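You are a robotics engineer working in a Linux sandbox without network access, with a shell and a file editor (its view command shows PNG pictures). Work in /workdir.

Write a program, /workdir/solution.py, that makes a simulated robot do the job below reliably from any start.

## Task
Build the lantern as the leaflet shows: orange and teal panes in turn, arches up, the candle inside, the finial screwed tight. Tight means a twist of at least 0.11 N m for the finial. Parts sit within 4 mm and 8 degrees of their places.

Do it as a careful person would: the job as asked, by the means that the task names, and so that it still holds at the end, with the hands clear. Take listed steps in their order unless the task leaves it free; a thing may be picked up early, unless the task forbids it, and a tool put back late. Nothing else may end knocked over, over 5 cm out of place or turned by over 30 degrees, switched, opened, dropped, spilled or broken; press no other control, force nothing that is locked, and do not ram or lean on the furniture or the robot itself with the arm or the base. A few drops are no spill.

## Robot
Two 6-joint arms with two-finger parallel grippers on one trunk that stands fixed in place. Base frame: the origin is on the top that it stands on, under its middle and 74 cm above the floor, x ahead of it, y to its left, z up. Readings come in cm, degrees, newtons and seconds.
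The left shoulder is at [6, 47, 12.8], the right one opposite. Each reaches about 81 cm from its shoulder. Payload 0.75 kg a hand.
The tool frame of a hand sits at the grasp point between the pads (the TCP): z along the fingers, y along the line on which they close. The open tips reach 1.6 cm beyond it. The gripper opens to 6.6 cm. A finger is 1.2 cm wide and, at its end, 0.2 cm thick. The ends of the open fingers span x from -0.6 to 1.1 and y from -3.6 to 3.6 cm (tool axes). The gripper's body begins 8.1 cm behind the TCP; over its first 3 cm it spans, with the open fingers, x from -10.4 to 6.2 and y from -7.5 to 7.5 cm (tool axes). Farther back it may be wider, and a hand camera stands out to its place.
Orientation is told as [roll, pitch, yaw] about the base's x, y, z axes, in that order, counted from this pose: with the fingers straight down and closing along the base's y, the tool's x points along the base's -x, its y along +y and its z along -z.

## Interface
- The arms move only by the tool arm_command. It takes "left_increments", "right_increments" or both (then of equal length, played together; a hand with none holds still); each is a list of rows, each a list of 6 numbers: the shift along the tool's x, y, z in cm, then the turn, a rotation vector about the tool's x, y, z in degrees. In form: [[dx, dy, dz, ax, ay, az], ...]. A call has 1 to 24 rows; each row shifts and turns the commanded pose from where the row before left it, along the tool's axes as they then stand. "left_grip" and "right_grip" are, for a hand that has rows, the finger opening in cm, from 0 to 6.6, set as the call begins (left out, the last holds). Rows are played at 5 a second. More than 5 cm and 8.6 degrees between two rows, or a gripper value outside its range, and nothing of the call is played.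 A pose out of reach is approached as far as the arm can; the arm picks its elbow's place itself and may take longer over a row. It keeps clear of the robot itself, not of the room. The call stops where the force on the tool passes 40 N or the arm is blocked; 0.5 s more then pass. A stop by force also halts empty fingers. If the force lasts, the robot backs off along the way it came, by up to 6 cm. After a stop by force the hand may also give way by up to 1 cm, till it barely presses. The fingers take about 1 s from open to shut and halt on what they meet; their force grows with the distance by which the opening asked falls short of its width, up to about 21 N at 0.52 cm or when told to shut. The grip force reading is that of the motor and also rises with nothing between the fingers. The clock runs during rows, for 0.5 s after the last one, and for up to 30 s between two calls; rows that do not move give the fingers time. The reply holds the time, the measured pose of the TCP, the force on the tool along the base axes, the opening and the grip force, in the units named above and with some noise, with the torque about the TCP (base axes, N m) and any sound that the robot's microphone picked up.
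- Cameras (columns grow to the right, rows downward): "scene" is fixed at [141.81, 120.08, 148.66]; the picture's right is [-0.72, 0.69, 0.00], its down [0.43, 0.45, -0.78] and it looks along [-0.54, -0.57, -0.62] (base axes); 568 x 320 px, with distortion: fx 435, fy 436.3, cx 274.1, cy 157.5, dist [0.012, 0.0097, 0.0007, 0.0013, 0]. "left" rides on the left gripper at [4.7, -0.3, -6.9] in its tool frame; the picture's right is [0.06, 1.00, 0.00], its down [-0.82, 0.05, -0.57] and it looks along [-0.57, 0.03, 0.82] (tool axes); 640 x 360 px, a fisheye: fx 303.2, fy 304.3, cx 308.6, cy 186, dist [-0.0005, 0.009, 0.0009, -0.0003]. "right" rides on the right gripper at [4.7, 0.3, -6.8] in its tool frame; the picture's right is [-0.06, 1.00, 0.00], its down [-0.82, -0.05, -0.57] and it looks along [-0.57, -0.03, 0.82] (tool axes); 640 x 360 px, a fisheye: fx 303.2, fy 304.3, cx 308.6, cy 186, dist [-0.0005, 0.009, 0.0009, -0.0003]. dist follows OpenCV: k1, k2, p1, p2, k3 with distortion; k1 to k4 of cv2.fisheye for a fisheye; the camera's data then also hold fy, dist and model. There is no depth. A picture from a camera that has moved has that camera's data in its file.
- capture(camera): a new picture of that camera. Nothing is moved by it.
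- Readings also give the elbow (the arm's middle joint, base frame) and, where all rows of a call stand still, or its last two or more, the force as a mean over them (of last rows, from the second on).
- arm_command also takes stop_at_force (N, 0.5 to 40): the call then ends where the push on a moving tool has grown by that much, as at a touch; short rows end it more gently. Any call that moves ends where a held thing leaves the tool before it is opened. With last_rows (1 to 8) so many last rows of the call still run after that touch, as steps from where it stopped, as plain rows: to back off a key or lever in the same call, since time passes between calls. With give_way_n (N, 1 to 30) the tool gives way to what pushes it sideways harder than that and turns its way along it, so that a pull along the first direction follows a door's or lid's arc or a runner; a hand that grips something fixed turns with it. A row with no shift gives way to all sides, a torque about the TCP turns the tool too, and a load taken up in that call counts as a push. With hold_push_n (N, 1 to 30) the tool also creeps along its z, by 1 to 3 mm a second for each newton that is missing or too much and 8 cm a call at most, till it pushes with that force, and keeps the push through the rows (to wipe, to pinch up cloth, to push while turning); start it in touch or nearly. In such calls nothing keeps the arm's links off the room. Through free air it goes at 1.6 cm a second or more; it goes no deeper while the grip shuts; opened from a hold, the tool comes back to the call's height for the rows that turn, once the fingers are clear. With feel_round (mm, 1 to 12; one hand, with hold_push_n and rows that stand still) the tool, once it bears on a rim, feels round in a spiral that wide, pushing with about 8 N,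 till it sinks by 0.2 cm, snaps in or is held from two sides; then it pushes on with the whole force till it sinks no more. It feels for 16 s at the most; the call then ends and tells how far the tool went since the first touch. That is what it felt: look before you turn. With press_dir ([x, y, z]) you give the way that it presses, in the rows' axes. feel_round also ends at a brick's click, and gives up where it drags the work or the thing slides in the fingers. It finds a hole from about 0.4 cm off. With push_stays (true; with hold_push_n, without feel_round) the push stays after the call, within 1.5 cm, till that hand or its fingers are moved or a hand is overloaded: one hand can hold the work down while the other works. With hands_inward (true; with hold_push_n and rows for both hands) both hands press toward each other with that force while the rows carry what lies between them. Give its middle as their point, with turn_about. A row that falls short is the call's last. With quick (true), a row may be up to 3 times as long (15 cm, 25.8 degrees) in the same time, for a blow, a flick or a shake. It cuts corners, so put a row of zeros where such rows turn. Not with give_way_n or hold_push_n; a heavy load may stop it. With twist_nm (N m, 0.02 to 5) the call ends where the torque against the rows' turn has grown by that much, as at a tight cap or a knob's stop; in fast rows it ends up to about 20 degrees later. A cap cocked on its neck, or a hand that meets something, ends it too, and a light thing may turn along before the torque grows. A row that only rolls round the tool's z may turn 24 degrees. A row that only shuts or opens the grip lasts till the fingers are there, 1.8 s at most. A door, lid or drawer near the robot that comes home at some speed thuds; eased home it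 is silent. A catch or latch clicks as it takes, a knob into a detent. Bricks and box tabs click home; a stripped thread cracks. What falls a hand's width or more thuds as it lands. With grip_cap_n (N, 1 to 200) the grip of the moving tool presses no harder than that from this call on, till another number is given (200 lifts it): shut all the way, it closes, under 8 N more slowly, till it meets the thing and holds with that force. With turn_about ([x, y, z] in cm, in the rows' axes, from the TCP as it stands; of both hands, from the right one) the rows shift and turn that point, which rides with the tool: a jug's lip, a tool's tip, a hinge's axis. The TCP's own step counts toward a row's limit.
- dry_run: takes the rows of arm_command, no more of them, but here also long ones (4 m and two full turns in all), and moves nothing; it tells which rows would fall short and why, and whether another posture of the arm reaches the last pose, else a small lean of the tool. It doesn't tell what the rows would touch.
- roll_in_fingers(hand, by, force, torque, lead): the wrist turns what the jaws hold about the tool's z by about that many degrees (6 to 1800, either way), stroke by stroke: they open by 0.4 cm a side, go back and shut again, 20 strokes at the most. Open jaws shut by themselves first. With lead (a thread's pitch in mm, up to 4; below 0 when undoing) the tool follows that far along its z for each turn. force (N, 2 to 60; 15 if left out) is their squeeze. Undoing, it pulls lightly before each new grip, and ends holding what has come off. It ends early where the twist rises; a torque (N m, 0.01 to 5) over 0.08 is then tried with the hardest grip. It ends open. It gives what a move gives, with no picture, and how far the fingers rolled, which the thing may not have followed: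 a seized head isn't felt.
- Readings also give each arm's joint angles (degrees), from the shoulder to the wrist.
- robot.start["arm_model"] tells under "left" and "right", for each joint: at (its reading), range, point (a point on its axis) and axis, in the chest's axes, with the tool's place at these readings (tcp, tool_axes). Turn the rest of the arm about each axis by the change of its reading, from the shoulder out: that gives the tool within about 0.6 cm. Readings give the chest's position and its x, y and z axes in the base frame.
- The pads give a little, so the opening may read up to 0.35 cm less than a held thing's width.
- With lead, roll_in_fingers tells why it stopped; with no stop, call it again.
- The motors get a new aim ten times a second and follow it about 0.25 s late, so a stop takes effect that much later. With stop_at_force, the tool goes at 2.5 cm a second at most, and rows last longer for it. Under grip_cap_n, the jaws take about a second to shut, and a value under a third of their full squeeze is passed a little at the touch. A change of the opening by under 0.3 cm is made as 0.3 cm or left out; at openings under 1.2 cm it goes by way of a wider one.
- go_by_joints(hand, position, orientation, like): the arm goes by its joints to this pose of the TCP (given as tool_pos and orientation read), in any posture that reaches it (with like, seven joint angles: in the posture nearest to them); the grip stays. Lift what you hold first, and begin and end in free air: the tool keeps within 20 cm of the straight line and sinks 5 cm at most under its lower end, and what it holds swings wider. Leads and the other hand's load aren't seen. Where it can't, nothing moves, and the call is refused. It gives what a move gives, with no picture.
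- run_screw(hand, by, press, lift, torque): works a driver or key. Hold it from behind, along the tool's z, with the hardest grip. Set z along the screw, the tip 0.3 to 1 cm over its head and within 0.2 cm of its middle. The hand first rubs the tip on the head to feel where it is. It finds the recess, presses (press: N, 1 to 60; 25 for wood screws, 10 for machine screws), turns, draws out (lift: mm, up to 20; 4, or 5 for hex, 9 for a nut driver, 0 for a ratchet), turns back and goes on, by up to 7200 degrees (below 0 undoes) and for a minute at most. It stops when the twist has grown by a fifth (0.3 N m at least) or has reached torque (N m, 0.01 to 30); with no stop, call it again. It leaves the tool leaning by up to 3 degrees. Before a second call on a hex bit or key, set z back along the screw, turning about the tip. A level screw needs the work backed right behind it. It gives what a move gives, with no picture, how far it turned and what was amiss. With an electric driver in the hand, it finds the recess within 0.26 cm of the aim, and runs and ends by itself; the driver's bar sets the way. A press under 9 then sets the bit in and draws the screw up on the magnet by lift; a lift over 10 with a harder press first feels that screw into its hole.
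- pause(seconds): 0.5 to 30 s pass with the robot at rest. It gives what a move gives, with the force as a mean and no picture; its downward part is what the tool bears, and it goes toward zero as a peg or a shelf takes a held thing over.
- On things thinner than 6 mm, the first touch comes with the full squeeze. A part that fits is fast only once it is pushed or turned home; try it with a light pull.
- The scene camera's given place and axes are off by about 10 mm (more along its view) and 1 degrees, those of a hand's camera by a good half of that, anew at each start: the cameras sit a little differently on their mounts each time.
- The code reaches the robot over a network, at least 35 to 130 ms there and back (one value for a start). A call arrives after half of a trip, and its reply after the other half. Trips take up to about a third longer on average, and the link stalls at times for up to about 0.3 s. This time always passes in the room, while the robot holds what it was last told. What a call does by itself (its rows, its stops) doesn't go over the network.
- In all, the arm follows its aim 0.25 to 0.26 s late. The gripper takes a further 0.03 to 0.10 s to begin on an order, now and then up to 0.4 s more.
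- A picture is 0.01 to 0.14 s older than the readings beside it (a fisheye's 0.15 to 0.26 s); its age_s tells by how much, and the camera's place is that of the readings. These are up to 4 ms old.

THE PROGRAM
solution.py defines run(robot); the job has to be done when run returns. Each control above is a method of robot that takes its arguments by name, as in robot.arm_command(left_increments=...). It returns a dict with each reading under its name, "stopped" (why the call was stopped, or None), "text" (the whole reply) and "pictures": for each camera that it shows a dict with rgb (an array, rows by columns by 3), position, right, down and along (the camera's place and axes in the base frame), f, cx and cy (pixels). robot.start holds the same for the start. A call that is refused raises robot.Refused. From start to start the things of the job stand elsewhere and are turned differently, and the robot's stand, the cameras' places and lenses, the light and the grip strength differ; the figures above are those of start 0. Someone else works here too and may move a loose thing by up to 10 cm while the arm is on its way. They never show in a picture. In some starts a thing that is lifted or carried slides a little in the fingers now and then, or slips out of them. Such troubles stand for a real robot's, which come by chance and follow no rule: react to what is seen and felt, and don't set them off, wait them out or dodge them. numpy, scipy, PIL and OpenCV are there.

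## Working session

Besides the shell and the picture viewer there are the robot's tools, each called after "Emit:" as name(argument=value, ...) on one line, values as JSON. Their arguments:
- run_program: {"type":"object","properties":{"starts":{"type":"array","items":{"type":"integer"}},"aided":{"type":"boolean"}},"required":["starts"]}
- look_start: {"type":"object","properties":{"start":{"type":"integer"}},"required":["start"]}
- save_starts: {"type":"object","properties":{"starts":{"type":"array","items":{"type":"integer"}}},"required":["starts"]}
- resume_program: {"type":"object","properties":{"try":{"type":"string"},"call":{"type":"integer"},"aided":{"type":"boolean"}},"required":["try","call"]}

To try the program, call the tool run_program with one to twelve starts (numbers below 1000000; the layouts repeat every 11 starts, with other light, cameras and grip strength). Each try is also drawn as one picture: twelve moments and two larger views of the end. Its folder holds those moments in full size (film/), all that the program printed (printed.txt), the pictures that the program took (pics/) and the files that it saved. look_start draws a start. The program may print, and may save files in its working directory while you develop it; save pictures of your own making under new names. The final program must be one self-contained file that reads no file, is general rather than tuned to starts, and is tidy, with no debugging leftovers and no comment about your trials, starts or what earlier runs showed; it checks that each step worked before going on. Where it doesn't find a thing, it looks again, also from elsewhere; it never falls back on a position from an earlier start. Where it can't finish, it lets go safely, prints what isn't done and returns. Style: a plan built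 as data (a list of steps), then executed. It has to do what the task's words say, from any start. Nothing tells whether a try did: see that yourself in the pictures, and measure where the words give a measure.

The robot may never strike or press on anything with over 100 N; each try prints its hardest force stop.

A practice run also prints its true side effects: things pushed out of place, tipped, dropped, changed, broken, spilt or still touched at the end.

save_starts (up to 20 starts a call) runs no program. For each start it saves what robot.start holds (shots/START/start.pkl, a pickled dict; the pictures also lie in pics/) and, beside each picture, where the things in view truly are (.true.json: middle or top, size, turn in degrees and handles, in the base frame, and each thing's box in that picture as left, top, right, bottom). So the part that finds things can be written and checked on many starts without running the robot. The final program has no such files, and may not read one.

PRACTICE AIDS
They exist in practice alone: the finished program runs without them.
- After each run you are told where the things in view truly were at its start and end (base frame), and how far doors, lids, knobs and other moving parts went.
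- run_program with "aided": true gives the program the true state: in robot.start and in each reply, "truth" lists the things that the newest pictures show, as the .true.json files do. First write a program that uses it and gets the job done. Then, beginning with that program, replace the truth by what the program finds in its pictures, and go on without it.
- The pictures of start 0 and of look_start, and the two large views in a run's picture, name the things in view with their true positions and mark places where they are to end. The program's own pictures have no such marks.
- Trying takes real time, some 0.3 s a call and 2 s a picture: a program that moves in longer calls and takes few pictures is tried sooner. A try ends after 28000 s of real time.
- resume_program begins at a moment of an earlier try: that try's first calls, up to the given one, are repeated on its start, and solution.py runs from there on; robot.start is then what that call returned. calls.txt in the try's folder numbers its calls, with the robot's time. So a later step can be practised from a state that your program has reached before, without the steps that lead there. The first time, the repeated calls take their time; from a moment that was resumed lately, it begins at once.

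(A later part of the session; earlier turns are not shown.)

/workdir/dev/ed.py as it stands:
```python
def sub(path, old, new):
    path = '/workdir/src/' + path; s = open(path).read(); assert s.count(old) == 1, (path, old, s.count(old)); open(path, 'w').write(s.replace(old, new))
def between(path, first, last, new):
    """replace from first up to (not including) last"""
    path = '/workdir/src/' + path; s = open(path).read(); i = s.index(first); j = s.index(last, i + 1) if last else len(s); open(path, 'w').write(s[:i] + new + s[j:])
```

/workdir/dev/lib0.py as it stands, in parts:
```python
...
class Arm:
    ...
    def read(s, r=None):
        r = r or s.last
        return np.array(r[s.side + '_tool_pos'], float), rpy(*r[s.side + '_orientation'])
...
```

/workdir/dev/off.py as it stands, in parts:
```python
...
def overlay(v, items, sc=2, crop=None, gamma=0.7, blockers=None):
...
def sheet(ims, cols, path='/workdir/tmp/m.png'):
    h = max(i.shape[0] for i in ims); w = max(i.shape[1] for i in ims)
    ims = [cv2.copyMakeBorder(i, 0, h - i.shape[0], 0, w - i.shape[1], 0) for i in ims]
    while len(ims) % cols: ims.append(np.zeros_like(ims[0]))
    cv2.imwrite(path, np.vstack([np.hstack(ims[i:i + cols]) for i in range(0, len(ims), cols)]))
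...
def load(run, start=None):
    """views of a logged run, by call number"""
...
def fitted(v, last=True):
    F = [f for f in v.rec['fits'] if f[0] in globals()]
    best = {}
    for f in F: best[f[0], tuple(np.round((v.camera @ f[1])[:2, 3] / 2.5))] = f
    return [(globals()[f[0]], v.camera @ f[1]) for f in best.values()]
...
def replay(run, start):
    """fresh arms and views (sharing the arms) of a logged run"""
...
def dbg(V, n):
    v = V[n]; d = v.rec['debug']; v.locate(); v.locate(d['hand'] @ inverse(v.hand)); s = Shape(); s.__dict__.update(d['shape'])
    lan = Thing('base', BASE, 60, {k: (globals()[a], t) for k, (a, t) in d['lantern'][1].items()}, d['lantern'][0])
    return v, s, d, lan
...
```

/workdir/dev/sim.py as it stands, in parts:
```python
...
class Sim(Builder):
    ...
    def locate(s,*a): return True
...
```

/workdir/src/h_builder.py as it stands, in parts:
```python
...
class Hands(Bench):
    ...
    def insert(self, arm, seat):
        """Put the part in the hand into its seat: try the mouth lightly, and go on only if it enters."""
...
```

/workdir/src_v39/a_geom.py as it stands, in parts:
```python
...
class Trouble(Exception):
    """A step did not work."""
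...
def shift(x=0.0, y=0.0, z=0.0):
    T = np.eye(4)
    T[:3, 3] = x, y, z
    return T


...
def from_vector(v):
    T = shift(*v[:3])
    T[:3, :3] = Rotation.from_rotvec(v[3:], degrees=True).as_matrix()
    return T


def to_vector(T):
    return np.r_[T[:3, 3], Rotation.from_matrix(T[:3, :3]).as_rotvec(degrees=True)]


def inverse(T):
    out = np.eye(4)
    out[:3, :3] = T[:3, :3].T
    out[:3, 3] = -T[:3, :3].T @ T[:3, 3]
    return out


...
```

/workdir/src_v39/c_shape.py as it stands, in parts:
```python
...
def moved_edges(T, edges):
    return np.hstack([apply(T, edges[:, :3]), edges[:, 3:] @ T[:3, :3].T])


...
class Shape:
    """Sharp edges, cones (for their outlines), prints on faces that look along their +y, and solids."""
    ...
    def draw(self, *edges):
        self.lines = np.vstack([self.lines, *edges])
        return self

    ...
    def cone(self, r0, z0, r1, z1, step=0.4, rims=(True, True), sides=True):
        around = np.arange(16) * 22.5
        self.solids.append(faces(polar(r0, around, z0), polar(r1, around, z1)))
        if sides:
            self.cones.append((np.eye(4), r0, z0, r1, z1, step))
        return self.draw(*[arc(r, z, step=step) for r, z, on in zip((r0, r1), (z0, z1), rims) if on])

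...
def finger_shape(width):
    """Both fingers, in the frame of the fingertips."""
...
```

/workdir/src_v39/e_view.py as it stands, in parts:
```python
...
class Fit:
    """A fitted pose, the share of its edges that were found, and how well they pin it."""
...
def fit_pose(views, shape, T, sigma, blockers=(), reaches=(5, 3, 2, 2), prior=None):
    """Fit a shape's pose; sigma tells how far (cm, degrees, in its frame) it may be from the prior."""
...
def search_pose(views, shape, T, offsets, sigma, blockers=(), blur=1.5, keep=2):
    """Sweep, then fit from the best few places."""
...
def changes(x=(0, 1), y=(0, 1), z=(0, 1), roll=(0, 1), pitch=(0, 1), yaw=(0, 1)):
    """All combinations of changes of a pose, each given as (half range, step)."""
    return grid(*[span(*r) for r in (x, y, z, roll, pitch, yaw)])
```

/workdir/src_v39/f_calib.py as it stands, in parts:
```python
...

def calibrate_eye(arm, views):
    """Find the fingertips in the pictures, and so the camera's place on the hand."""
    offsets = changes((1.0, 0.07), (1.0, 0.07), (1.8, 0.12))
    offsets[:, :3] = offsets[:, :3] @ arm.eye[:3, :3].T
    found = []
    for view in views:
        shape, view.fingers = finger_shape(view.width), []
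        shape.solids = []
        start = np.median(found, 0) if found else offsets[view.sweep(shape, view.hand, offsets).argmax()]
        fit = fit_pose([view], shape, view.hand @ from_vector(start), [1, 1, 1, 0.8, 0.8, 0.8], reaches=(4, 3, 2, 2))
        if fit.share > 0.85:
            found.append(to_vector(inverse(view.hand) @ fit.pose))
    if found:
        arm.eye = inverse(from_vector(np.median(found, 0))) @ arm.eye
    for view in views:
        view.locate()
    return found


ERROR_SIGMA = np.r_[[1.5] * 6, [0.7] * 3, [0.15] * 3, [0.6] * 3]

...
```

```bash
cd /workdir && cat > tmp/t1.py <<'E'
exec(open('/workdir/dev/off.py').read())
L,V=load(40,259)
ims=[]
for n in (110,121,122,152,153,205):
    v=V[n]
    if 'debug' in v.rec:
        v,s,d,lan=dbg(V,n); it=[(s,d['pose'])]
    else: it=fitted(v)[-1:]
    ims.append(overlay(v,it,2,(240,180),gamma=1.0,blockers=v.fingers) )
    print(n,[(t['centre'],t['tilt']) for t in v.rec['truth'] or [] if 'candle' in t['name']])
sheet(ims,3)
E
python tmp/t1.py
```

```text
Traceback (most recent call last):
  File "/workdir/tmp/t1.py", line 9, in <module>
    ims.append(overlay(v,it,2,(240,180),gamma=1.0,blockers=v.fingers) )
               ~~~~~~~^^^^^^^^^^^^^^^^^^^^^^^^^^^^^^^^^^^^^^^^^^^^^^^
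  File "<string>", line 23, in overlay
ValueError: need at least one array to concatenate
```

View /workdir/tmp/m.png

```text
The path /workdir/tmp/m.png does not exist. Please provide a valid path.
```

```bash
cd /workdir && for f in runs/036* runs/039* runs/040*; do echo "$f $(grep -E '  stroke' $f/notes.txt | awk '{printf "%s ", $4}')"; done; cat > tmp/t3.py <<'E'
exec(open('/workdir/dev/off.py').read())
run,s,a,b=map(int,sys.argv[1:5]); side=sys.argv[5]
L,V=load(run,s)
for n,name,kw,r in L['calls']:
    if a<=n<=b and name=='arm_command':
        print(n,len(kw[side+'_increments']),kw.get(side+'_grip',''),r[side+'_tool_pos'],r[side+'_joint angles'][-1],'F',r[side+'_wrist_force'],'T',r[side+'_torque'],r[side+'_gripper_width'],r[side+'_grip_force'], [l for l in r['text'].split('\n') if 'sound' in l or 'heard' in l])
E
python tmp/t3.py 40 255 672 704 right
```

```text
runs/036_start221 2.43 2.62 2.51 2.58 2.58 2.47 2.62 
runs/036_start224 2.58 2.59 2.43 2.59 2.59 2.43 2.59 
runs/036_start225 2.6 2.5 2.6 2.6 2.45 2.6 2.6 
runs/036_start226 2.6 2.55 2.58 2.58 2.55 2.6 2.52 
runs/039_start240 2.61 2.46 2.61 2.57 2.61 2.54 2.61 
runs/039_start241 2.62 2.59 2.45 2.62 2.55 2.59 2.62 
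runs/039_start245 2.59 2.56 2.59 2.57 2.59 2.56 2.61 
runs/039_start247 2.6 2.48 2.6 2.44 2.6 2.6 2.46 
runs/039_start249 2.62 2.62 2.45 2.6 2.5 2.59 2.63 
runs/039_start250 2.6 2.55 2.48 2.6 2.52 2.58 2.6 
runs/040_start253 2.55 2.43 2.62 2.55 2.55 2.62 2.58 
runs/040_start254 2.43 2.58 2.47 2.47 2.51 2.47 2.58 
runs/040_start255 2.48 2.62 2.52 2.47 2.6 2.47 2.47 
runs/040_start256 2.58 2.58 2.45 2.59 2.59 2.45 2.59 
runs/040_start259 
runs/040_start260 2.44 2.6 2.55 2.57 2.59 2.51 2.61 
672 24  [16.92, 0.43, 21.88] -25.4 F [2.6, 10.3, 5.3] T [-0.31, -0.01, -0.01] 3.81 0.0 []
673 17  [16.93, 0.44, 21.93] -149.6 F [-0.9, -5.4, -2.8] T [0.26, -0.16, -0.05] 3.81 0.1 []
674 1  [16.95, 0.53, 21.88] -150.7 F [2.1, 10.8, 6.1] T [-0.29, -0.05, -0.02] 3.81 0.1 []
675 1  [16.96, 0.48, 21.79] -150.7 F [1.6, 6.8, 0.7] T [0.31, -0.02, -0.03] 3.81 0.1 []
676 1 0.0 [16.93, 0.4, 21.81] -150.7 F [1.4, 2.7, 0.0] T [0.29, -0.08, 0.02] 2.47 32.9 []
677 22  [16.91, 0.36, 21.79] -76.5 F [0.6, 2.4, -0.5] T [0.21, -0.1, 0.02] 2.45 32.8 []
678 22  [16.87, 0.31, 21.93] -1.2 F [1.4, 6.4, 1.9] T [-0.26, 0.0, 0.04] 2.45 32.8 []
679 22  [16.87, 0.37, 21.8] 73.7 F [2.6, 11.4, 4.8] T [-0.15, 0.1, 0.07] 2.45 33.4 []
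680 22  [16.9, 0.42, 21.76] 148.7 F [4.3, 12.6, 6.4] T [-0.12, 0.02, 0.09] 2.45 33.1 []
681 1  [16.9, 0.43, 21.75] 148.7 F [2.5, 9.8, 5.8] T [-0.17, 0.07, 0.09] 2.45 32.6 []
682 1 3.8 [16.9, 0.42, 21.75] 148.8 F [-0.4, -1.1, -1.7] T [0.26, -0.06, 0.02] 3.84 0.1 []
683 24  [16.87, 0.36, 21.7] -30.1 F [-2.8, -7.0, -3.8] T [0.24, -0.18, -0.08] 3.84 0.0 []
684 16  [16.89, 0.33, 21.94] -149.6 F [-1.9, -9.3, -4.9] T [0.15, -0.11, -0.06] 3.84 0.0 []
685 1  [16.89, 0.42, 21.8] -150.7 F [3.4, 12.2, 5.5] T [-0.3, -0.03, -0.01] 3.84 0.0 []
686 1 0.0 [16.87, 0.44, 21.68] -151.2 F [3.8, 14.6, 5.5] T [-0.27, -0.04, 0.01] 2.47 33.2 []
687 22  [16.93, 0.37, 21.69] -91.3 F [-2.0, -9.6, -0.1] T [0.29, -0.05, 0.0] 2.47 33.4 []
688 1  [16.93, 0.35, 21.7] -91.2 F [-3.3, -12.4, -1.6] T [0.39, -0.08, 0.03] 2.47 33.3 []
689 1  [16.93, 0.35, 21.7] -90.6 F [-2.4, -9.9, -0.1] T [0.38, -0.11, 0.07] 2.47 32.6 []
690 1  [16.93, 0.35, 21.71] -90.2 F [-2.5, -10.2, -0.7] T [0.39, -0.11, 0.07] 2.47 32.7 []
691 1  [16.93, 0.35, 21.71] -89.4 F [-0.8, -8.0, -0.7] T [0.35, -0.09, 0.1] 2.47 33.3 []
692 1  [16.93, 0.36, 21.71] -89.0 F [-3.3, -10.2, -0.5] T [0.37, -0.13, 0.08] 2.47 33.4 []
693 1  [16.93, 0.36, 21.71] -88.6 F [-0.3, -1.5, 0.8] T [0.05, -0.02, 0.2] 2.47 32.5 []
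694 1  [16.93, 0.36, 21.71] -87.9 F [0.8, -0.1, 0.4] T [-0.02, 0.0, 0.23] 2.47 33.0 []
695 1  [16.93, 0.36, 21.71] -87.2 F [0.4, 0.9, 1.0] T [-0.01, -0.01, 0.2] 2.47 33.1 []
696 1  [16.93, 0.36, 21.71] -86.5 F [0.7, 0.9, -0.2] T [-0.05, 0.02, 0.21] 2.47 33.1 []
697 1  [16.93, 0.37, 21.71] -85.9 F [0.1, 0.0, 0.3] T [-0.06, 0.0, 0.23] 2.47 33.1 []
698 1  [16.93, 0.37, 21.71] -85.3 F [0.3, 0.1, 0.4] T [-0.03, -0.04, 0.24] 2.47 32.9 []
699 1  [16.93, 0.37, 21.71] -84.7 F [-1.3, -7.2, -0.8] T [0.29, -0.06, 0.2] 2.47 33.5 []
700 1  [16.93, 0.37, 21.71] -84.0 F [-1.5, -7.0, -0.6] T [0.3, -0.11, 0.23] 2.47 33.2 []
701 1  [16.93, 0.37, 21.71] -83.2 F [-1.3, -6.6, 0.7] T [0.27, -0.11, 0.25] 2.47 32.8 []
702 22  [17.64, -0.01, 21.86] -28.9 F [-2.0, -6.3, -2.1] T [0.27, -0.04, -0.05] 0.0 23.0 []
703 1  [17.68, 0.0, 21.87] -28.5 F [3.7, 10.9, 8.8] T [-0.24, 0.17, 0.07] 0.0 23.3 []
704 1  [17.67, -0.05, 21.87] -28.1 F [-3.1, -10.7, -5.1] T [0.26, -0.07, -0.02] 0.0 23.3 []
```

View /workdir/runs/040_start255/film.png

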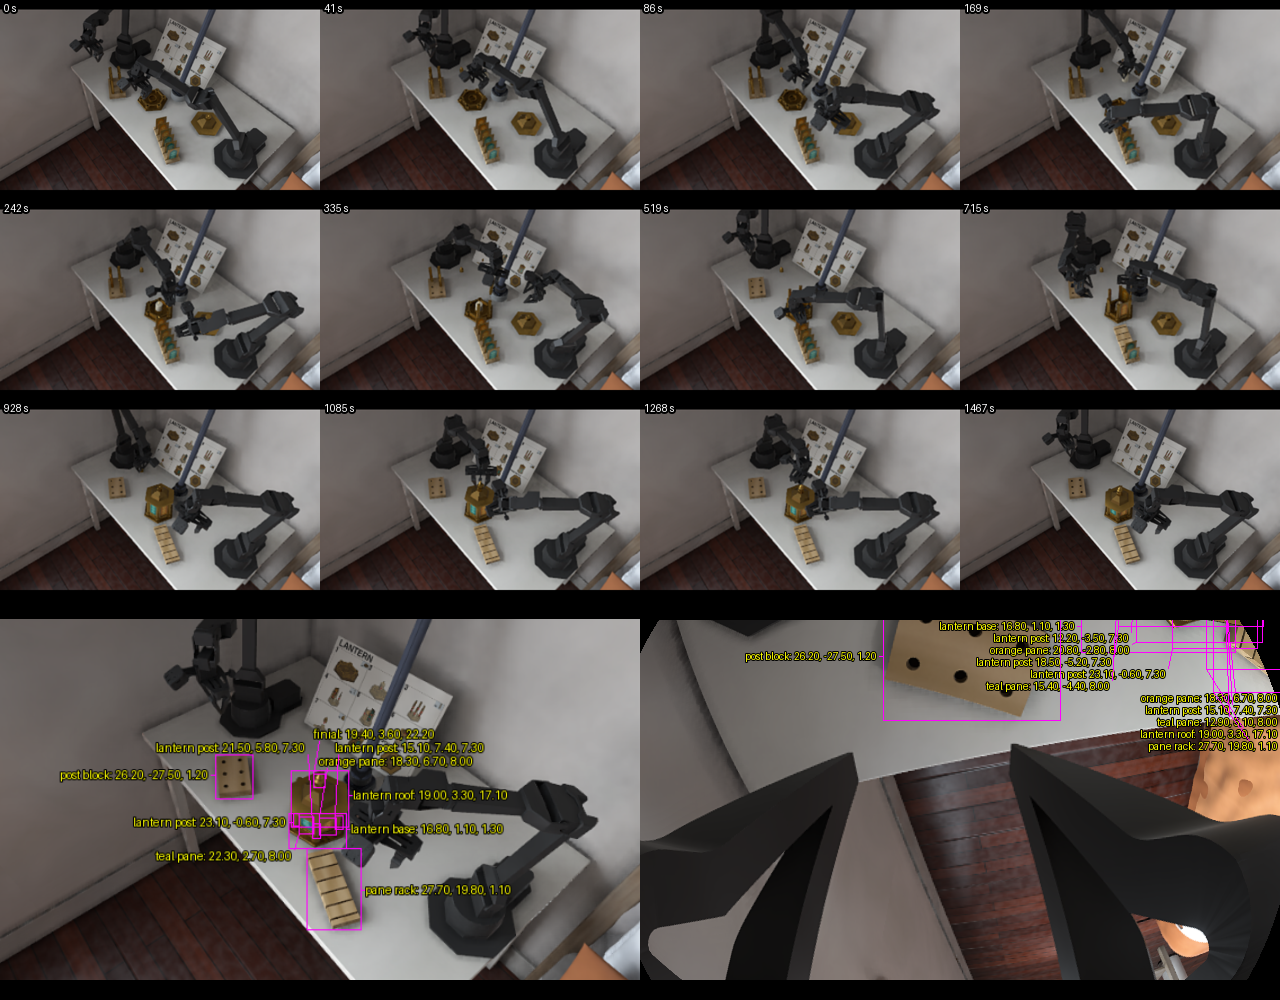

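```bash
cd /workdir
cat > tmp/t1.py <<'E'
exec(open('/workdir/dev/off.py').read())
L,V=load(40,259)
ims=[]
for n in (110,121,122,155,156,205):
    v=V[n]
    if 'debug' in v.rec:
        v,s,d,lan=dbg(V,n); it=[(s,d['pose'])]
    else: it=fitted(v)[-1:]
    c=[t for t in v.rec['truth'] or [] if 'candle' in t['name']]
    print(n,[(t['centre'],t['tilt']) for t in c], v.hand[:3,3])
    ims.append(overlay(v,it,1.1,(120,0,560,360),gamma=1.0,blockers=v.fingers) if it else overlay(v,[],1.1,(120,0,560,360),gamma=1.0))
sheet(ims,3)
print([k for n,nm,kw,r in L['calls'] if n==120 for k in r])
E
python tmp/t1.py
```

```text
110 [([11.1, -25.3, 3.9], 0)] [ 11.582 -25.296   9.097]
121 [([16.8, -0.4, 9.8], 1)] [17.498 -0.327  8.702]
122 [([16.8, -0.4, 9.7], 1)] [ 6.024 11.665 13.093]
155 [([17.2, -0.4, 7.7], 2)] [17.956 -0.273  6.619]
156 [([17.2, -0.4, 7.6], 2)] [ 5.94  11.825 13.006]
205 [([17.6, -2.6, 4.3], 61)] [17.653 -0.048 11.797]
['stopped', 'text', 'time', 'left_tool_pos', 'left_orientation', 'left_wrist_force', 'left_torque', 'left_gripper_width', 'left_grip_force', 'left_joint angles', 'left_elbow', 'right_tool_pos', 'right_orientation', 'right_wrist_force', 'right_torque', 'right_gripper_width', 'right_grip_force', 'right_joint angles', 'right_elbow', "right joints allow a turn about the tool's z of", 'chest position', 'chest axes', 'truth']
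```

View /workdir/tmp/m.png

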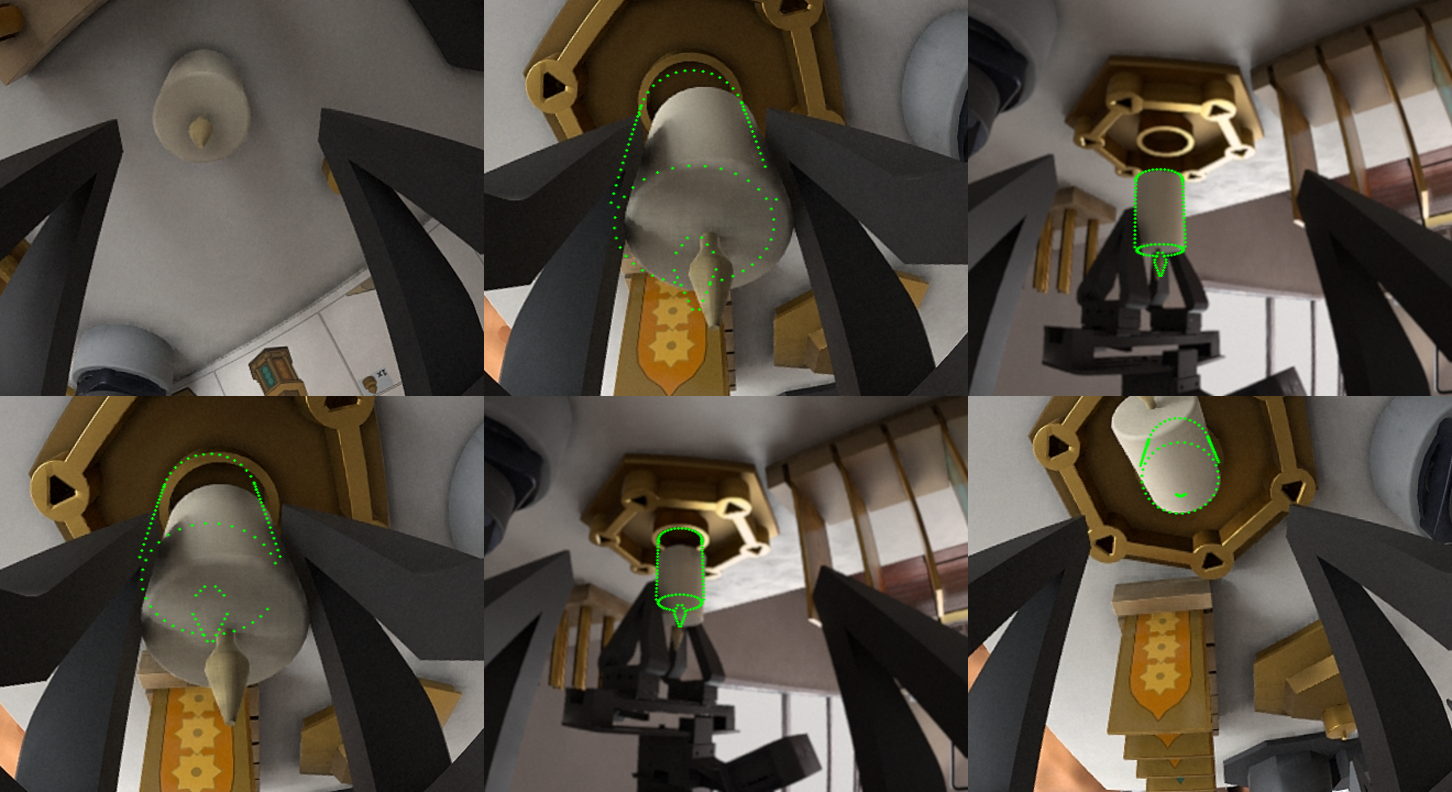

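```bash
cd /workdir && cat > tmp/t1.py <<'E'
exec(open('/workdir/dev/off.py').read())
for run,s in [(40,259),(40,253),(40,254),(40,255),(40,256),(40,260),(39,240),(39,241),(39,245),(39,247),(39,249),(39,250)]:
    b,views,tr=replay(run,s)
    out=''
    for arm in b.arms:
        own=[v for v in views if v.arm is arm][:5]
        f=np.array(calibrate_eye(arm,own)); out+=' | %d %s %s'%(len(f), np.median(f,0).round(2) if len(f) else '', np.ptp(f,axis=0)[:3].round(2) if len(f) else '')
    print(s,out)
L,V=load(40,259)
ims=[]
for n in (110,121,205,122):
    v=V[n]; sh=finger_shape(v.width); sh.solids=[]; v.fingers=[]
    ims.append(overlay(v,[(sh,v.hand)],2,(160,60,500,260),gamma=0.6))
sheet(ims,2)
E
python tmp/t1.py
```

```text
259  | 5 [ 0.11  0.13 -0.96  0.09 -0.38  0.45] [0.02 0.02 0.02] | 0  
253  | 5 [-0.02 -0.73  0.56  0.4   0.5   0.01] [0.01 0.01 0.04] | 5 [ 0.02  0.03 -0.1   0.25 -0.62  0.07] [0.01 0.   0.01]
254  | 5 [ 0.2   0.29  0.01  0.12  0.01 -0.07] [0.01 0.01 0.04] | 5 [ 0.47  0.16 -1.77 -0.21 -0.    0.25] [0.01 0.   0.01]
255  | 5 [ 0.42  0.54  0.16 -0.16  0.43  0.21] [0.01 0.01 0.02] | 5 [ 0.51 -0.49 -0.64  0.02 -0.83  0.68] [0.01 0.01 0.02]
256  | 5 [-0.19 -0.1  -0.29  0.35  0.44  0.17] [0.01 0.01 0.02] | 5 [-0.2  -0.2   0.1  -0.15 -0.56 -0.04] [0.01 0.01 0.01]
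260  | 5 [-0.34  0.3   1.32  0.26 -0.62 -0.34] [0.01 0.01 0.02] | 5 [-0.58 -0.45  0.35 -0.14 -0.82  0.09] [0.02 0.   0.05]
240  | 5 [ 0.35 -0.11 -0.55  0.2  -0.52 -0.09] [0.   0.01 0.01] | 5 [ 0.78  0.2   0.45 -0.31 -0.33  0.21] [0.01 0.   0.04]
241  | 5 [-0.5  -0.56  0.57 -0.07  0.09  0.21] [0.01 0.01 0.04] | 5 [-0.21  0.6   0.38 -0.51  0.03 -0.32] [0.01 0.02 0.03]
245  | 5 [ 0.16 -0.2   0.63  0.24 -0.01  0.8 ] [0.01 0.02 0.03] | 5 [-0.55 -0.19  0.3   0.52 -0.01 -0.35] [0.01 0.   0.01]
247  | 5 [ 0.66 -0.12  0.26  0.41 -0.43  0.46] [0.01 0.01 0.02] | 5 [-0.06 -0.36  0.61 -0.03 -0.46 -0.01] [0.   0.02 0.06]
249  | 5 [ 0.34  0.2   0.06  0.27 -0.07  0.32] [0.01 0.01 0.04] | 5 [ 0.37 -0.51 -1.1   0.02 -0.41  0.26] [0.01 0.   0.02]
250  | 5 [ 0.39 -0.49 -0.38  0.54  0.3   0.56] [0.01 0.02 0.04] | 5 [ 0.17 -0.16 -0.31 -0.13 -0.5   0.27] [0.   0.01 0.01]
```

View /workdir/tmp/m.png

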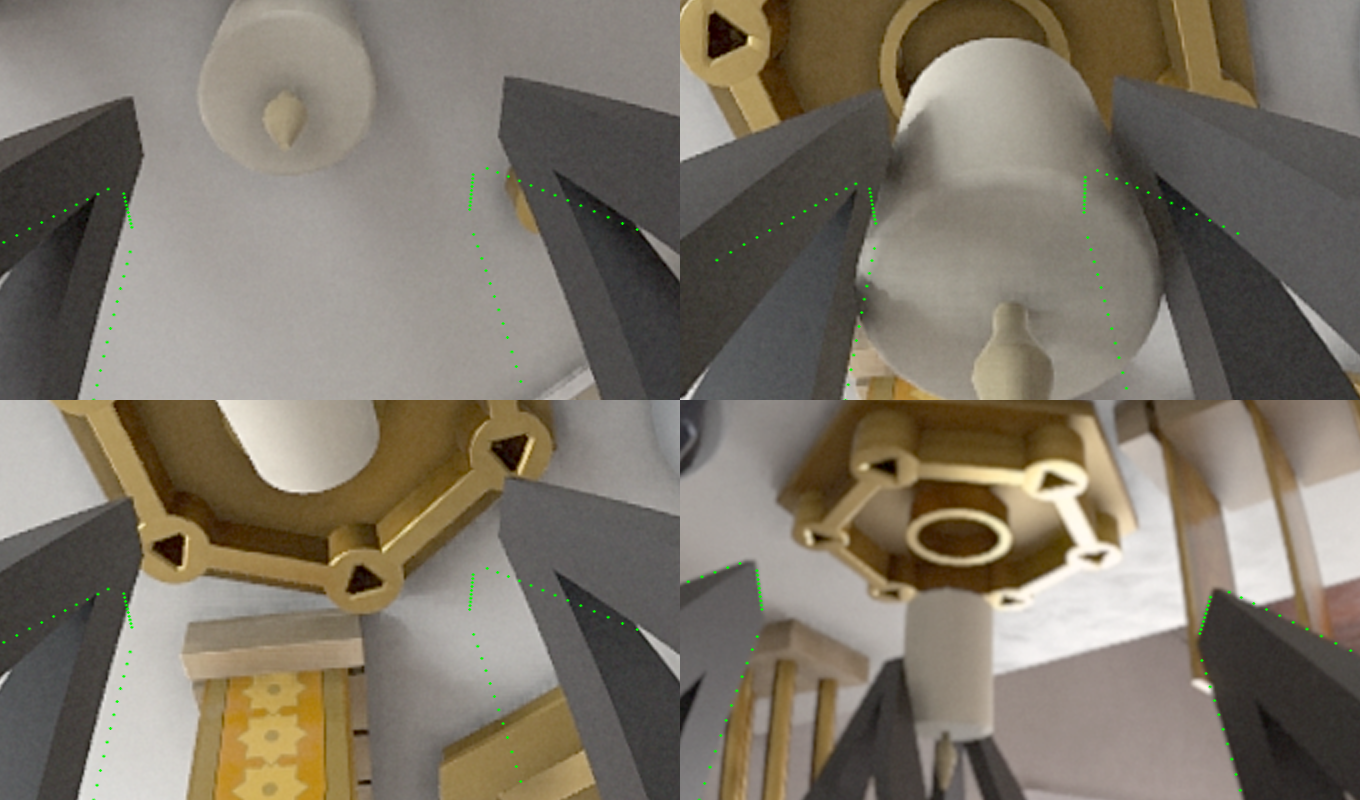

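```bash
cd /workdir && python - <<'E'
import sys; sys.path.insert(0,'/workdir/dev')
from ed import *
between('f_calib.py','def calibrate_eye','ERROR_SIGMA','''def calibrate_eye(arm, views):
    """Find the fingertips in the pictures, and so the camera's place on the hand."""
    found = []
    for view in views:
        fingers, view.fingers = Shape().draw(moved_edges(inverse(arm.eye), finger_shape(view.width).lines)), []
        fit = search_pose([view], fingers, view.camera, changes((2.2, 0.12), (2.2, 0.12), (3.5, 0.25)),
                          [1, 1, 1, 0.8, 0.8, 0.8], blur=2.5, keep=4)
        vnote("  eye", round(fit.share, 2), fit.count, to_vector(inverse(view.camera) @ fit.pose))
        if fit.share > 0.8 and fit.count > 30:
            found.append(to_vector(inverse(view.camera) @ fit.pose))
    if not found:
        raise Trouble("the %s camera does not show its fingertips" % arm.side)
    arm.eye = arm.eye @ inverse(from_vector(np.median(found, 0)))
    for view in views:
        view.locate()


''')
E
cat > tmp/t1.py <<'E'
exec(open('/workdir/dev/off.py').read())
import time
R=[]
def vnote(*a): R.append(a)
for d in sorted(glob.glob('runs/03[4-9]*')+glob.glob('runs/040*')):
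    run,s=int(d[5:8]),int(d.split('start')[1])
    try: b,views,tr=replay(run,s)
    except Exception as e: continue
    out=''; t=time.time()
    for arm in b.arms:
        own=[v for v in views if v.arm is arm][:5]; R.clear()
        if len(own)<5: continue
        old=[v.rec['eye'] for v in views if v.arm is arm][-1]
        try: calibrate_eye(arm,own)
        except Trouble as e: out+=' FAIL'
        out+=' | sh %.2f..%.2f n%d ptp %.2f diff %s'%(min(r[1] for r in R),max(r[1] for r in R),min(r[2] for r in R),np.ptp([r[3][:3] for r in R],axis=0).max(),np.abs(to_vector(inverse(old)@arm.eye)).reshape(2,3).max(1).round(2))
    print(s,out,'%.0fs'%(time.time()-t))
print(R[-1])
E
python tmp/t1.py
```

```text
221  | sh 0.87..1.00 n61 ptp 0.08 diff [0.01 0.06] | sh 0.94..0.99 n66 ptp 0.04 diff [0.02 0.16] 6s
222  | sh 0.89..0.99 n62 ptp 0.05 diff [0.01 0.1 ] | sh 0.94..1.00 n66 ptp 0.08 diff [0.04 0.26] 6s
223  | sh 0.96..1.00 n67 ptp 0.04 diff [0.01 0.1 ] | sh 0.93..1.00 n65 ptp 0.02 diff [0.01 0.05] 5s
225  | sh 0.87..0.99 n61 ptp 0.06 diff [0.03 0.14] | sh 0.93..0.97 n65 ptp 0.06 diff [0.   0.03] 5s
226  | sh 0.91..1.00 n64 ptp 0.10 diff [0.01 0.08] | sh 0.97..1.00 n68 ptp 0.03 diff [0.02 0.1 ] 5s
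227  | sh 0.90..1.00 n63 ptp 0.06 diff [0.04 0.19] | sh 0.97..1.00 n68 ptp 0.04 diff [0.02 0.11] 5s
228  | sh 0.96..1.00 n67 ptp 0.08 diff [0.03 0.21] | sh 0.96..1.00 n67 ptp 0.05 diff [0.01 0.05] 6s
229  | sh 0.96..0.99 n67 ptp 0.06 diff [0.01 0.06] | sh 0.91..1.00 n64 ptp 0.03 diff [0.04 0.21] 5s
230  | sh 0.93..0.99 n65 ptp 0.04 diff [0.02 0.13] | sh 0.94..1.00 n66 ptp 0.03 diff [0.03 0.18] 4s
221  | sh 0.87..1.00 n61 ptp 0.09 diff [0.01 0.07] | sh 0.89..1.00 n62 ptp 0.02 diff [0.01 0.13] 4s
225  | sh 0.86..0.99 n60 ptp 0.05 diff [0.03 0.15] | sh 0.96..1.00 n67 ptp 0.08 diff [0.01 0.07] 4s
226  | sh 0.94..1.00 n66 ptp 0.10 diff [0.01 0.06] | sh 0.97..1.00 n68 ptp 0.03 diff [0.02 0.12] 4s
229  | sh 0.96..1.00 n67 ptp 0.06 diff [0.02 0.12] | sh 0.90..1.00 n63 ptp 0.05 diff [0.03 0.22] 6s
221  | sh 0.87..1.00 n61 ptp 0.09 diff [0.01 0.1 ] | sh 0.90..0.99 n63 ptp 0.03 diff [0.02 0.13] 7s
224  | sh 0.94..1.00 n66 ptp 0.05 diff [0.01 0.1 ] | sh 0.94..1.00 n66 ptp 0.07 diff [0.01 0.03] 5s
225  | sh 0.90..0.99 n63 ptp 0.04 diff [0.02 0.13] | sh 0.93..0.99 n65 ptp 0.07 diff [0.   0.04] 5s
226  | sh 0.96..1.00 n67 ptp 0.10 diff [0.01 0.07] | sh 0.96..1.00 n67 ptp 0.03 diff [0.02 0.09] 5s
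231  | sh 0.91..1.00 n64 ptp 0.10 diff [0.03 0.16] | sh 0.93..1.00 n65 ptp 0.03 diff [0.02 0.12] 4s
233  | sh 0.91..0.99 n64 ptp 0.05 diff [0.02 0.12] | sh 0.94..1.00 n66 ptp 0.08 diff [0.02 0.14] 5s
235  | sh 0.94..1.00 n66 ptp 0.03 diff [0.01 0.05] | sh 0.96..1.00 n67 ptp 0.02 diff [0.02 0.11] 5s
239  | sh 0.91..1.00 n64 ptp 0.03 diff [0.03 0.17] | sh 0.97..1.00 n68 ptp 0.05 diff [0.02 0.13] 5s
231  | sh 0.90..0.97 n63 ptp 0.09 diff [0.03 0.17] | sh 0.96..0.99 n67 ptp 0.04 diff [0.03 0.13] 5s
233  | sh 0.91..0.99 n64 ptp 0.06 diff [0.02 0.13] | sh 0.91..1.00 n64 ptp 0.07 diff [0.01 0.1 ] 5s
235  | sh 0.96..1.00 n67 ptp 0.04 diff [0.01 0.07] | sh 0.94..0.99 n66 ptp 0.02 diff [0.02 0.1 ] 7s
240  | sh 0.93..1.00 n65 ptp 0.06 diff [0.01 0.1 ] | sh 0.90..1.00 n63 ptp 0.04 diff [0.01 0.06] 7s
241  | sh 0.87..1.00 n61 ptp 0.04 diff [0.01 0.04] | sh 0.93..0.96 n65 ptp 0.05 diff [0.05 0.24] 6s
245  | sh 0.96..1.00 n67 ptp 0.05 diff [0.03 0.15] | sh 0.91..1.00 n64 ptp 0.06 diff [0.02 0.09] 5s
247  | sh 0.89..0.99 n62 ptp 0.02 diff [0.03 0.18] | sh 0.96..1.00 n67 ptp 0.08 diff [0.01 0.09] 5s
249  | sh 0.94..1.00 n66 ptp 0.04 diff [0.03 0.12] | sh 0.93..1.00 n65 ptp 0.05 diff [0.01 0.1 ] 5s
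250  | sh 0.90..1.00 n63 ptp 0.13 diff [0.05 0.27] | sh 0.94..1.00 n66 ptp 0.03 diff [0.01 0.05] 6s
253  | sh 0.89..0.99 n62 ptp 0.11 diff [0.02 0.15] | sh 0.97..1.00 n68 ptp 0.04 diff [0.02 0.12] 5s
254  | sh 0.89..0.99 n62 ptp 0.13 diff [0.01 0.08] | sh 0.93..1.00 n65 ptp 0.04 diff [0.   0.01] 5s
255  | sh 0.94..1.00 n66 ptp 0.03 diff [0.02 0.1 ] | sh 0.97..1.00 n68 ptp 0.05 diff [0.03 0.16] 6s
256  | sh 0.91..0.99 n64 ptp 0.03 diff [0.03 0.2 ] | sh 0.94..1.00 n66 ptp 0.05 diff [0.02 0.12] 6s
259  | sh 0.89..0.96 n62 ptp 0.08 diff [0.03 0.15] | sh 0.96..1.00 n67 ptp 0.02 diff [1.25 0.08] 7s
260  | sh 0.90..1.00 n63 ptp 0.05 diff [0.02 0.14] | sh 0.96..1.00 n67 ptp 0.06 diff [0.04 0.23] 5s
('  eye', np.float64(0.99), 69, array([-0.423,  0.157,  0.664, -0.721,  0.019,  0.129]))
```

```bash
cd /workdir && grep -h -A12 -- '-- the candle' runs/040_start25[3456]/notes.txt runs/040_start260/notes.txt | grep -E 'held|sight candle|width' | cut -c1-90; cat > tmp/t1.py <<'E'
exec(open('/workdir/dev/off.py').read())
ims=[]
for run,s in [(40,253),(40,256),(39,250)]:
    L,V=load(run,s)
    ns=[n for n in V.ns if V.recs[n].get('debug') and ((V.recs[n].get('load') or [''])[0]=='candle')]
    n=ns[1]
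    v,sh,d,lan=dbg(V,n); ims.append(overlay(v,[(sh,d['pose'])],1.7,(240,330),gamma=1.0,blockers=v.fingers))
    v,sh,d,lan=dbg(V,n+1); ims.append(overlay(v,[(sh,d['pose'])],4.5,(90,124),gamma=1.0,blockers=d['blockers']))
sheet(ims[::2]+ims[1::2],3)
E
python tmp/t1.py
```

```text
63  sight candle 0.71 72 [ 0.34  0.11 -0.08 -0.09 -0.23  0.  ]
68  width 3.65 [-0.03  0.04  0.02  0.01 -0.12  0.17]
73  held 0.57 97 [-0.04  0.05 -0.1  -0.01  0.07 -0.08] near 0.57
76  held 0.61 102 [-0.02  0.    0.21 -0.08 -0.54 -0.01] near 0.58
76  sight candle 0.66 67 [ 0.3   0.25  0.05  0.45 -0.13 -0.  ]
81  width 3.65 [ 0.1   0.02  0.16 -0.03 -0.03 -0.19]
87  held 0.51 90 [-0.03  0.02 -0.21  0.06  1.04  0.15] near 0.46
90  held 0.52 89 [-0.    0.   -0.01 -0.05 -0.55  0.03] near 0.52
71  sight candle 0.75 66 [ 0.21 -0.32  0.06  0.18 -0.01  0.  ]
75  width 3.64 [-0.03  0.    0.13  0.13 -0.03 -0.06]
82  held 0.6 99 [ 0.01  0.01  0.02  0.12 -0.28 -0.02] near 0.60
85  held 0.61 101 [ 0.    0.   -0.02  0.04  0.05 -0.  ] near 0.61
73  sight candle 0.79 80 [-0.3  -0.02  0.07 -0.16 -0.72  0.  ]
77  width 3.62 [-0.05  0.04  0.14  0.1  -0.16  0.3 ]
84  held 0.64 107 [-0.01  0.02  0.08 -0.22  0.03 -0.07] near 0.61
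87  held 0.59 99 [ 0.    0.   -0.07  0.   -0.13 -0.01] near 0.59
67  sight candle 0.72 72 [-0.12 -0.22  0.03  0.21  0.03 -0.  ]
72  width 3.64 [-0.03 -0.03 -0.05 -0.    0.22  0.09]
80  held 0.7 123 [-0.03 -0.01 -0.06 -0.08 -0.26  0.09] near 0.70
83  held 0.69 121 [-0.01  0.01  0.02 -0.16 -0.21 -0.07] near 0.69
```

View /workdir/tmp/m.png

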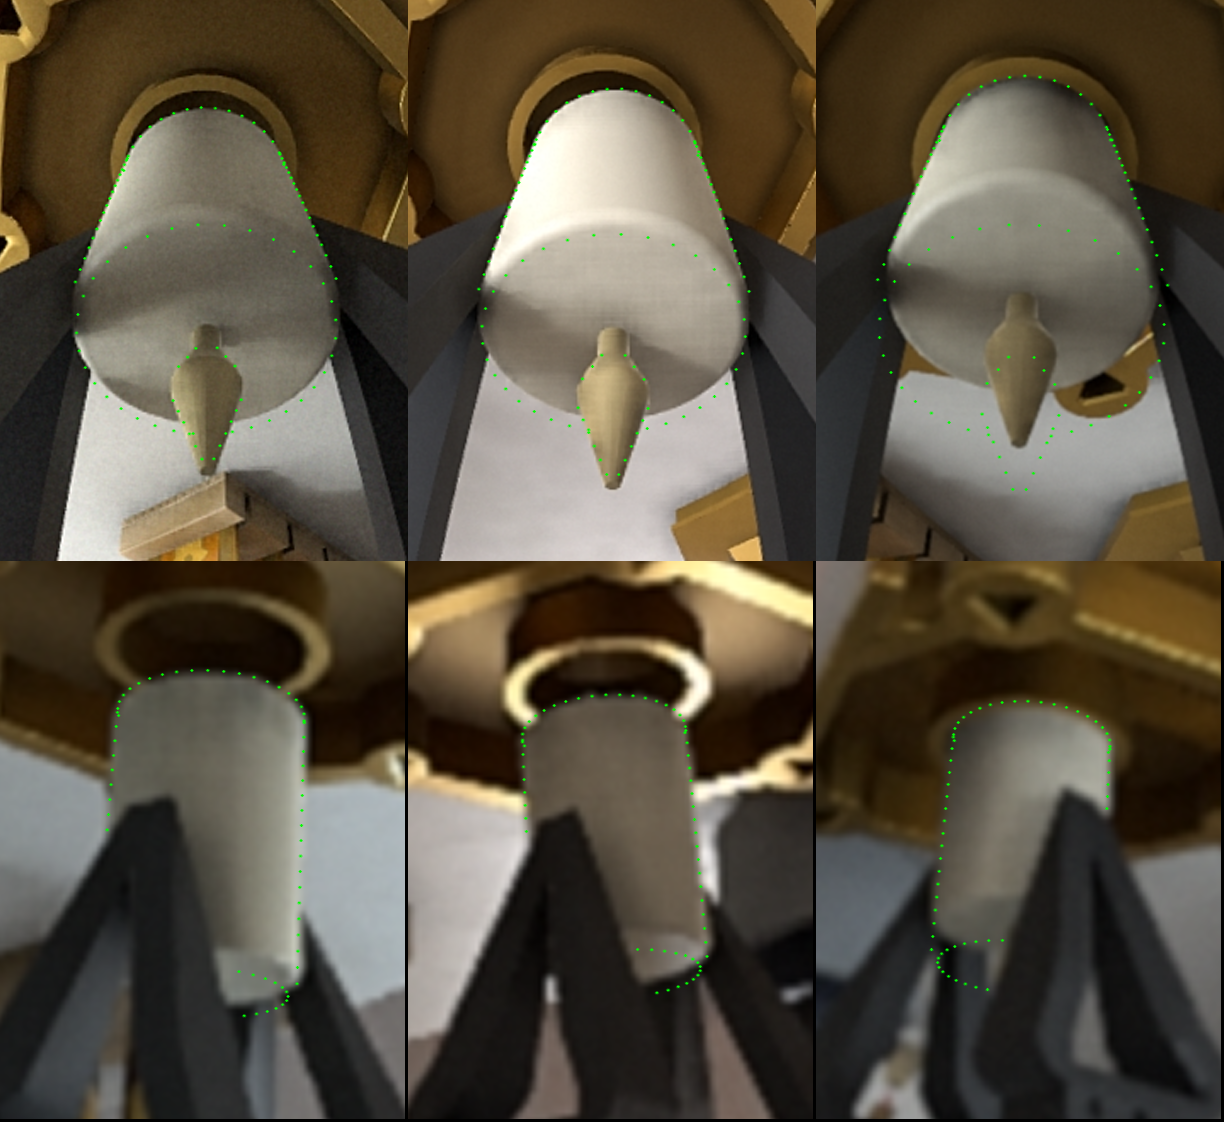

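```bash
cd /workdir && cat > tmp/t4.py <<'E'
exec(open('/workdir/dev/off.py').read())
from scipy.optimize import minimize
data=[]
for run,s in [(40,253),(40,254),(40,255),(40,256),(40,260),(39,240),(39,241),(39,245),(39,247),(39,249),(39,250)]:
    L,V=load(run,s)
    ns=[n for n in V.ns if V.recs[n].get('debug') and ((V.recs[n].get('load') or [''])[0]=='candle')]
    n=ns[0]
    v,sh,d,lan=dbg(V,n); v2,_,_,_=dbg(V,n+1)
    T=d['pose']@sh.cones[0][0]
    data.append(([v,v2],T,d['blockers']))
def make(p):
    r,h,rt,ht,rs,z0,rf,z1,z2,rtip=p
    shape = Shape().cone(r, 0, r, h, 0.3, (True, False)).cone(r, h, rt, ht, 0.3, (False, True), False)
    return shape.cone(rs, z0, rf, z1, 0.2, (False, False)).cone(rf, z1, rtip, z2, 0.2, (False, False))
p=np.array([1.89,5.45,1.73,5.6,.13,5.9,.46,6.62,7.8,.03])
def score(p):
    sh=make(p); out=[]
    for views,T,bl in data:
        f=max((fit_pose(views,sh,T@shift(z=z),[.3,.3,.3,2,2,0],bl) for z in (0,.12,)),key=Fit.merit); out.append(f.share)
    return np.mean(out)
print(score(np.array([1.89,5.65,1.73,5.8,.13,5.9,.46,6.62,7.8,.03])),score(p))
best=score(p)
for rnd in range(2):
  for idx,steps in [((1,3),[-.2,-.1,.1]),((5,7,8),[-.2,-.1,.1]),((2,),[-.06,.06,.12]),((0,),[-.02,.02]),((1,),[-.1,.1]),((8,),[-.1,.1]),((7,),[-.1,.1]),((6,),[-.03,.03]),((5,),[-.1,.1]),((4,),[.04,.08]),((9,),[.03])]:
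    p0=p.copy()
    for st in steps:
        q=p0.copy(); q[list(idx)]+=st/(1+rnd)
        if q[1]>=q[3]-.02: continue
        sc=score(q)
        if sc>best: best,p=sc,q
  print(round(best,3),p,flush=True)
sh=make(p); ims=[]
for views,T,bl in data[:3]:
    f=fit_pose(views,sh,T,[.3,.3,.3,2,2,0],bl)
    ims.append(overlay(views[0],[(sh,f.pose)],1.7,(240,330),gamma=1.0,blockers=views[0].fingers))
sheet(ims,3)
E
time python tmp/t4.py
```

```text
0.6235453308688179 0.6936162045347838
0.731 [1.91 5.25 1.73 5.5  0.13 5.7  0.46 6.52 7.6  0.06]
0.738 [1.9  5.25 1.76 5.5  0.13 5.7  0.46 6.52 7.65 0.06]
real	0m53.559s
user	0m53.495s
sys	0m0.192s
```

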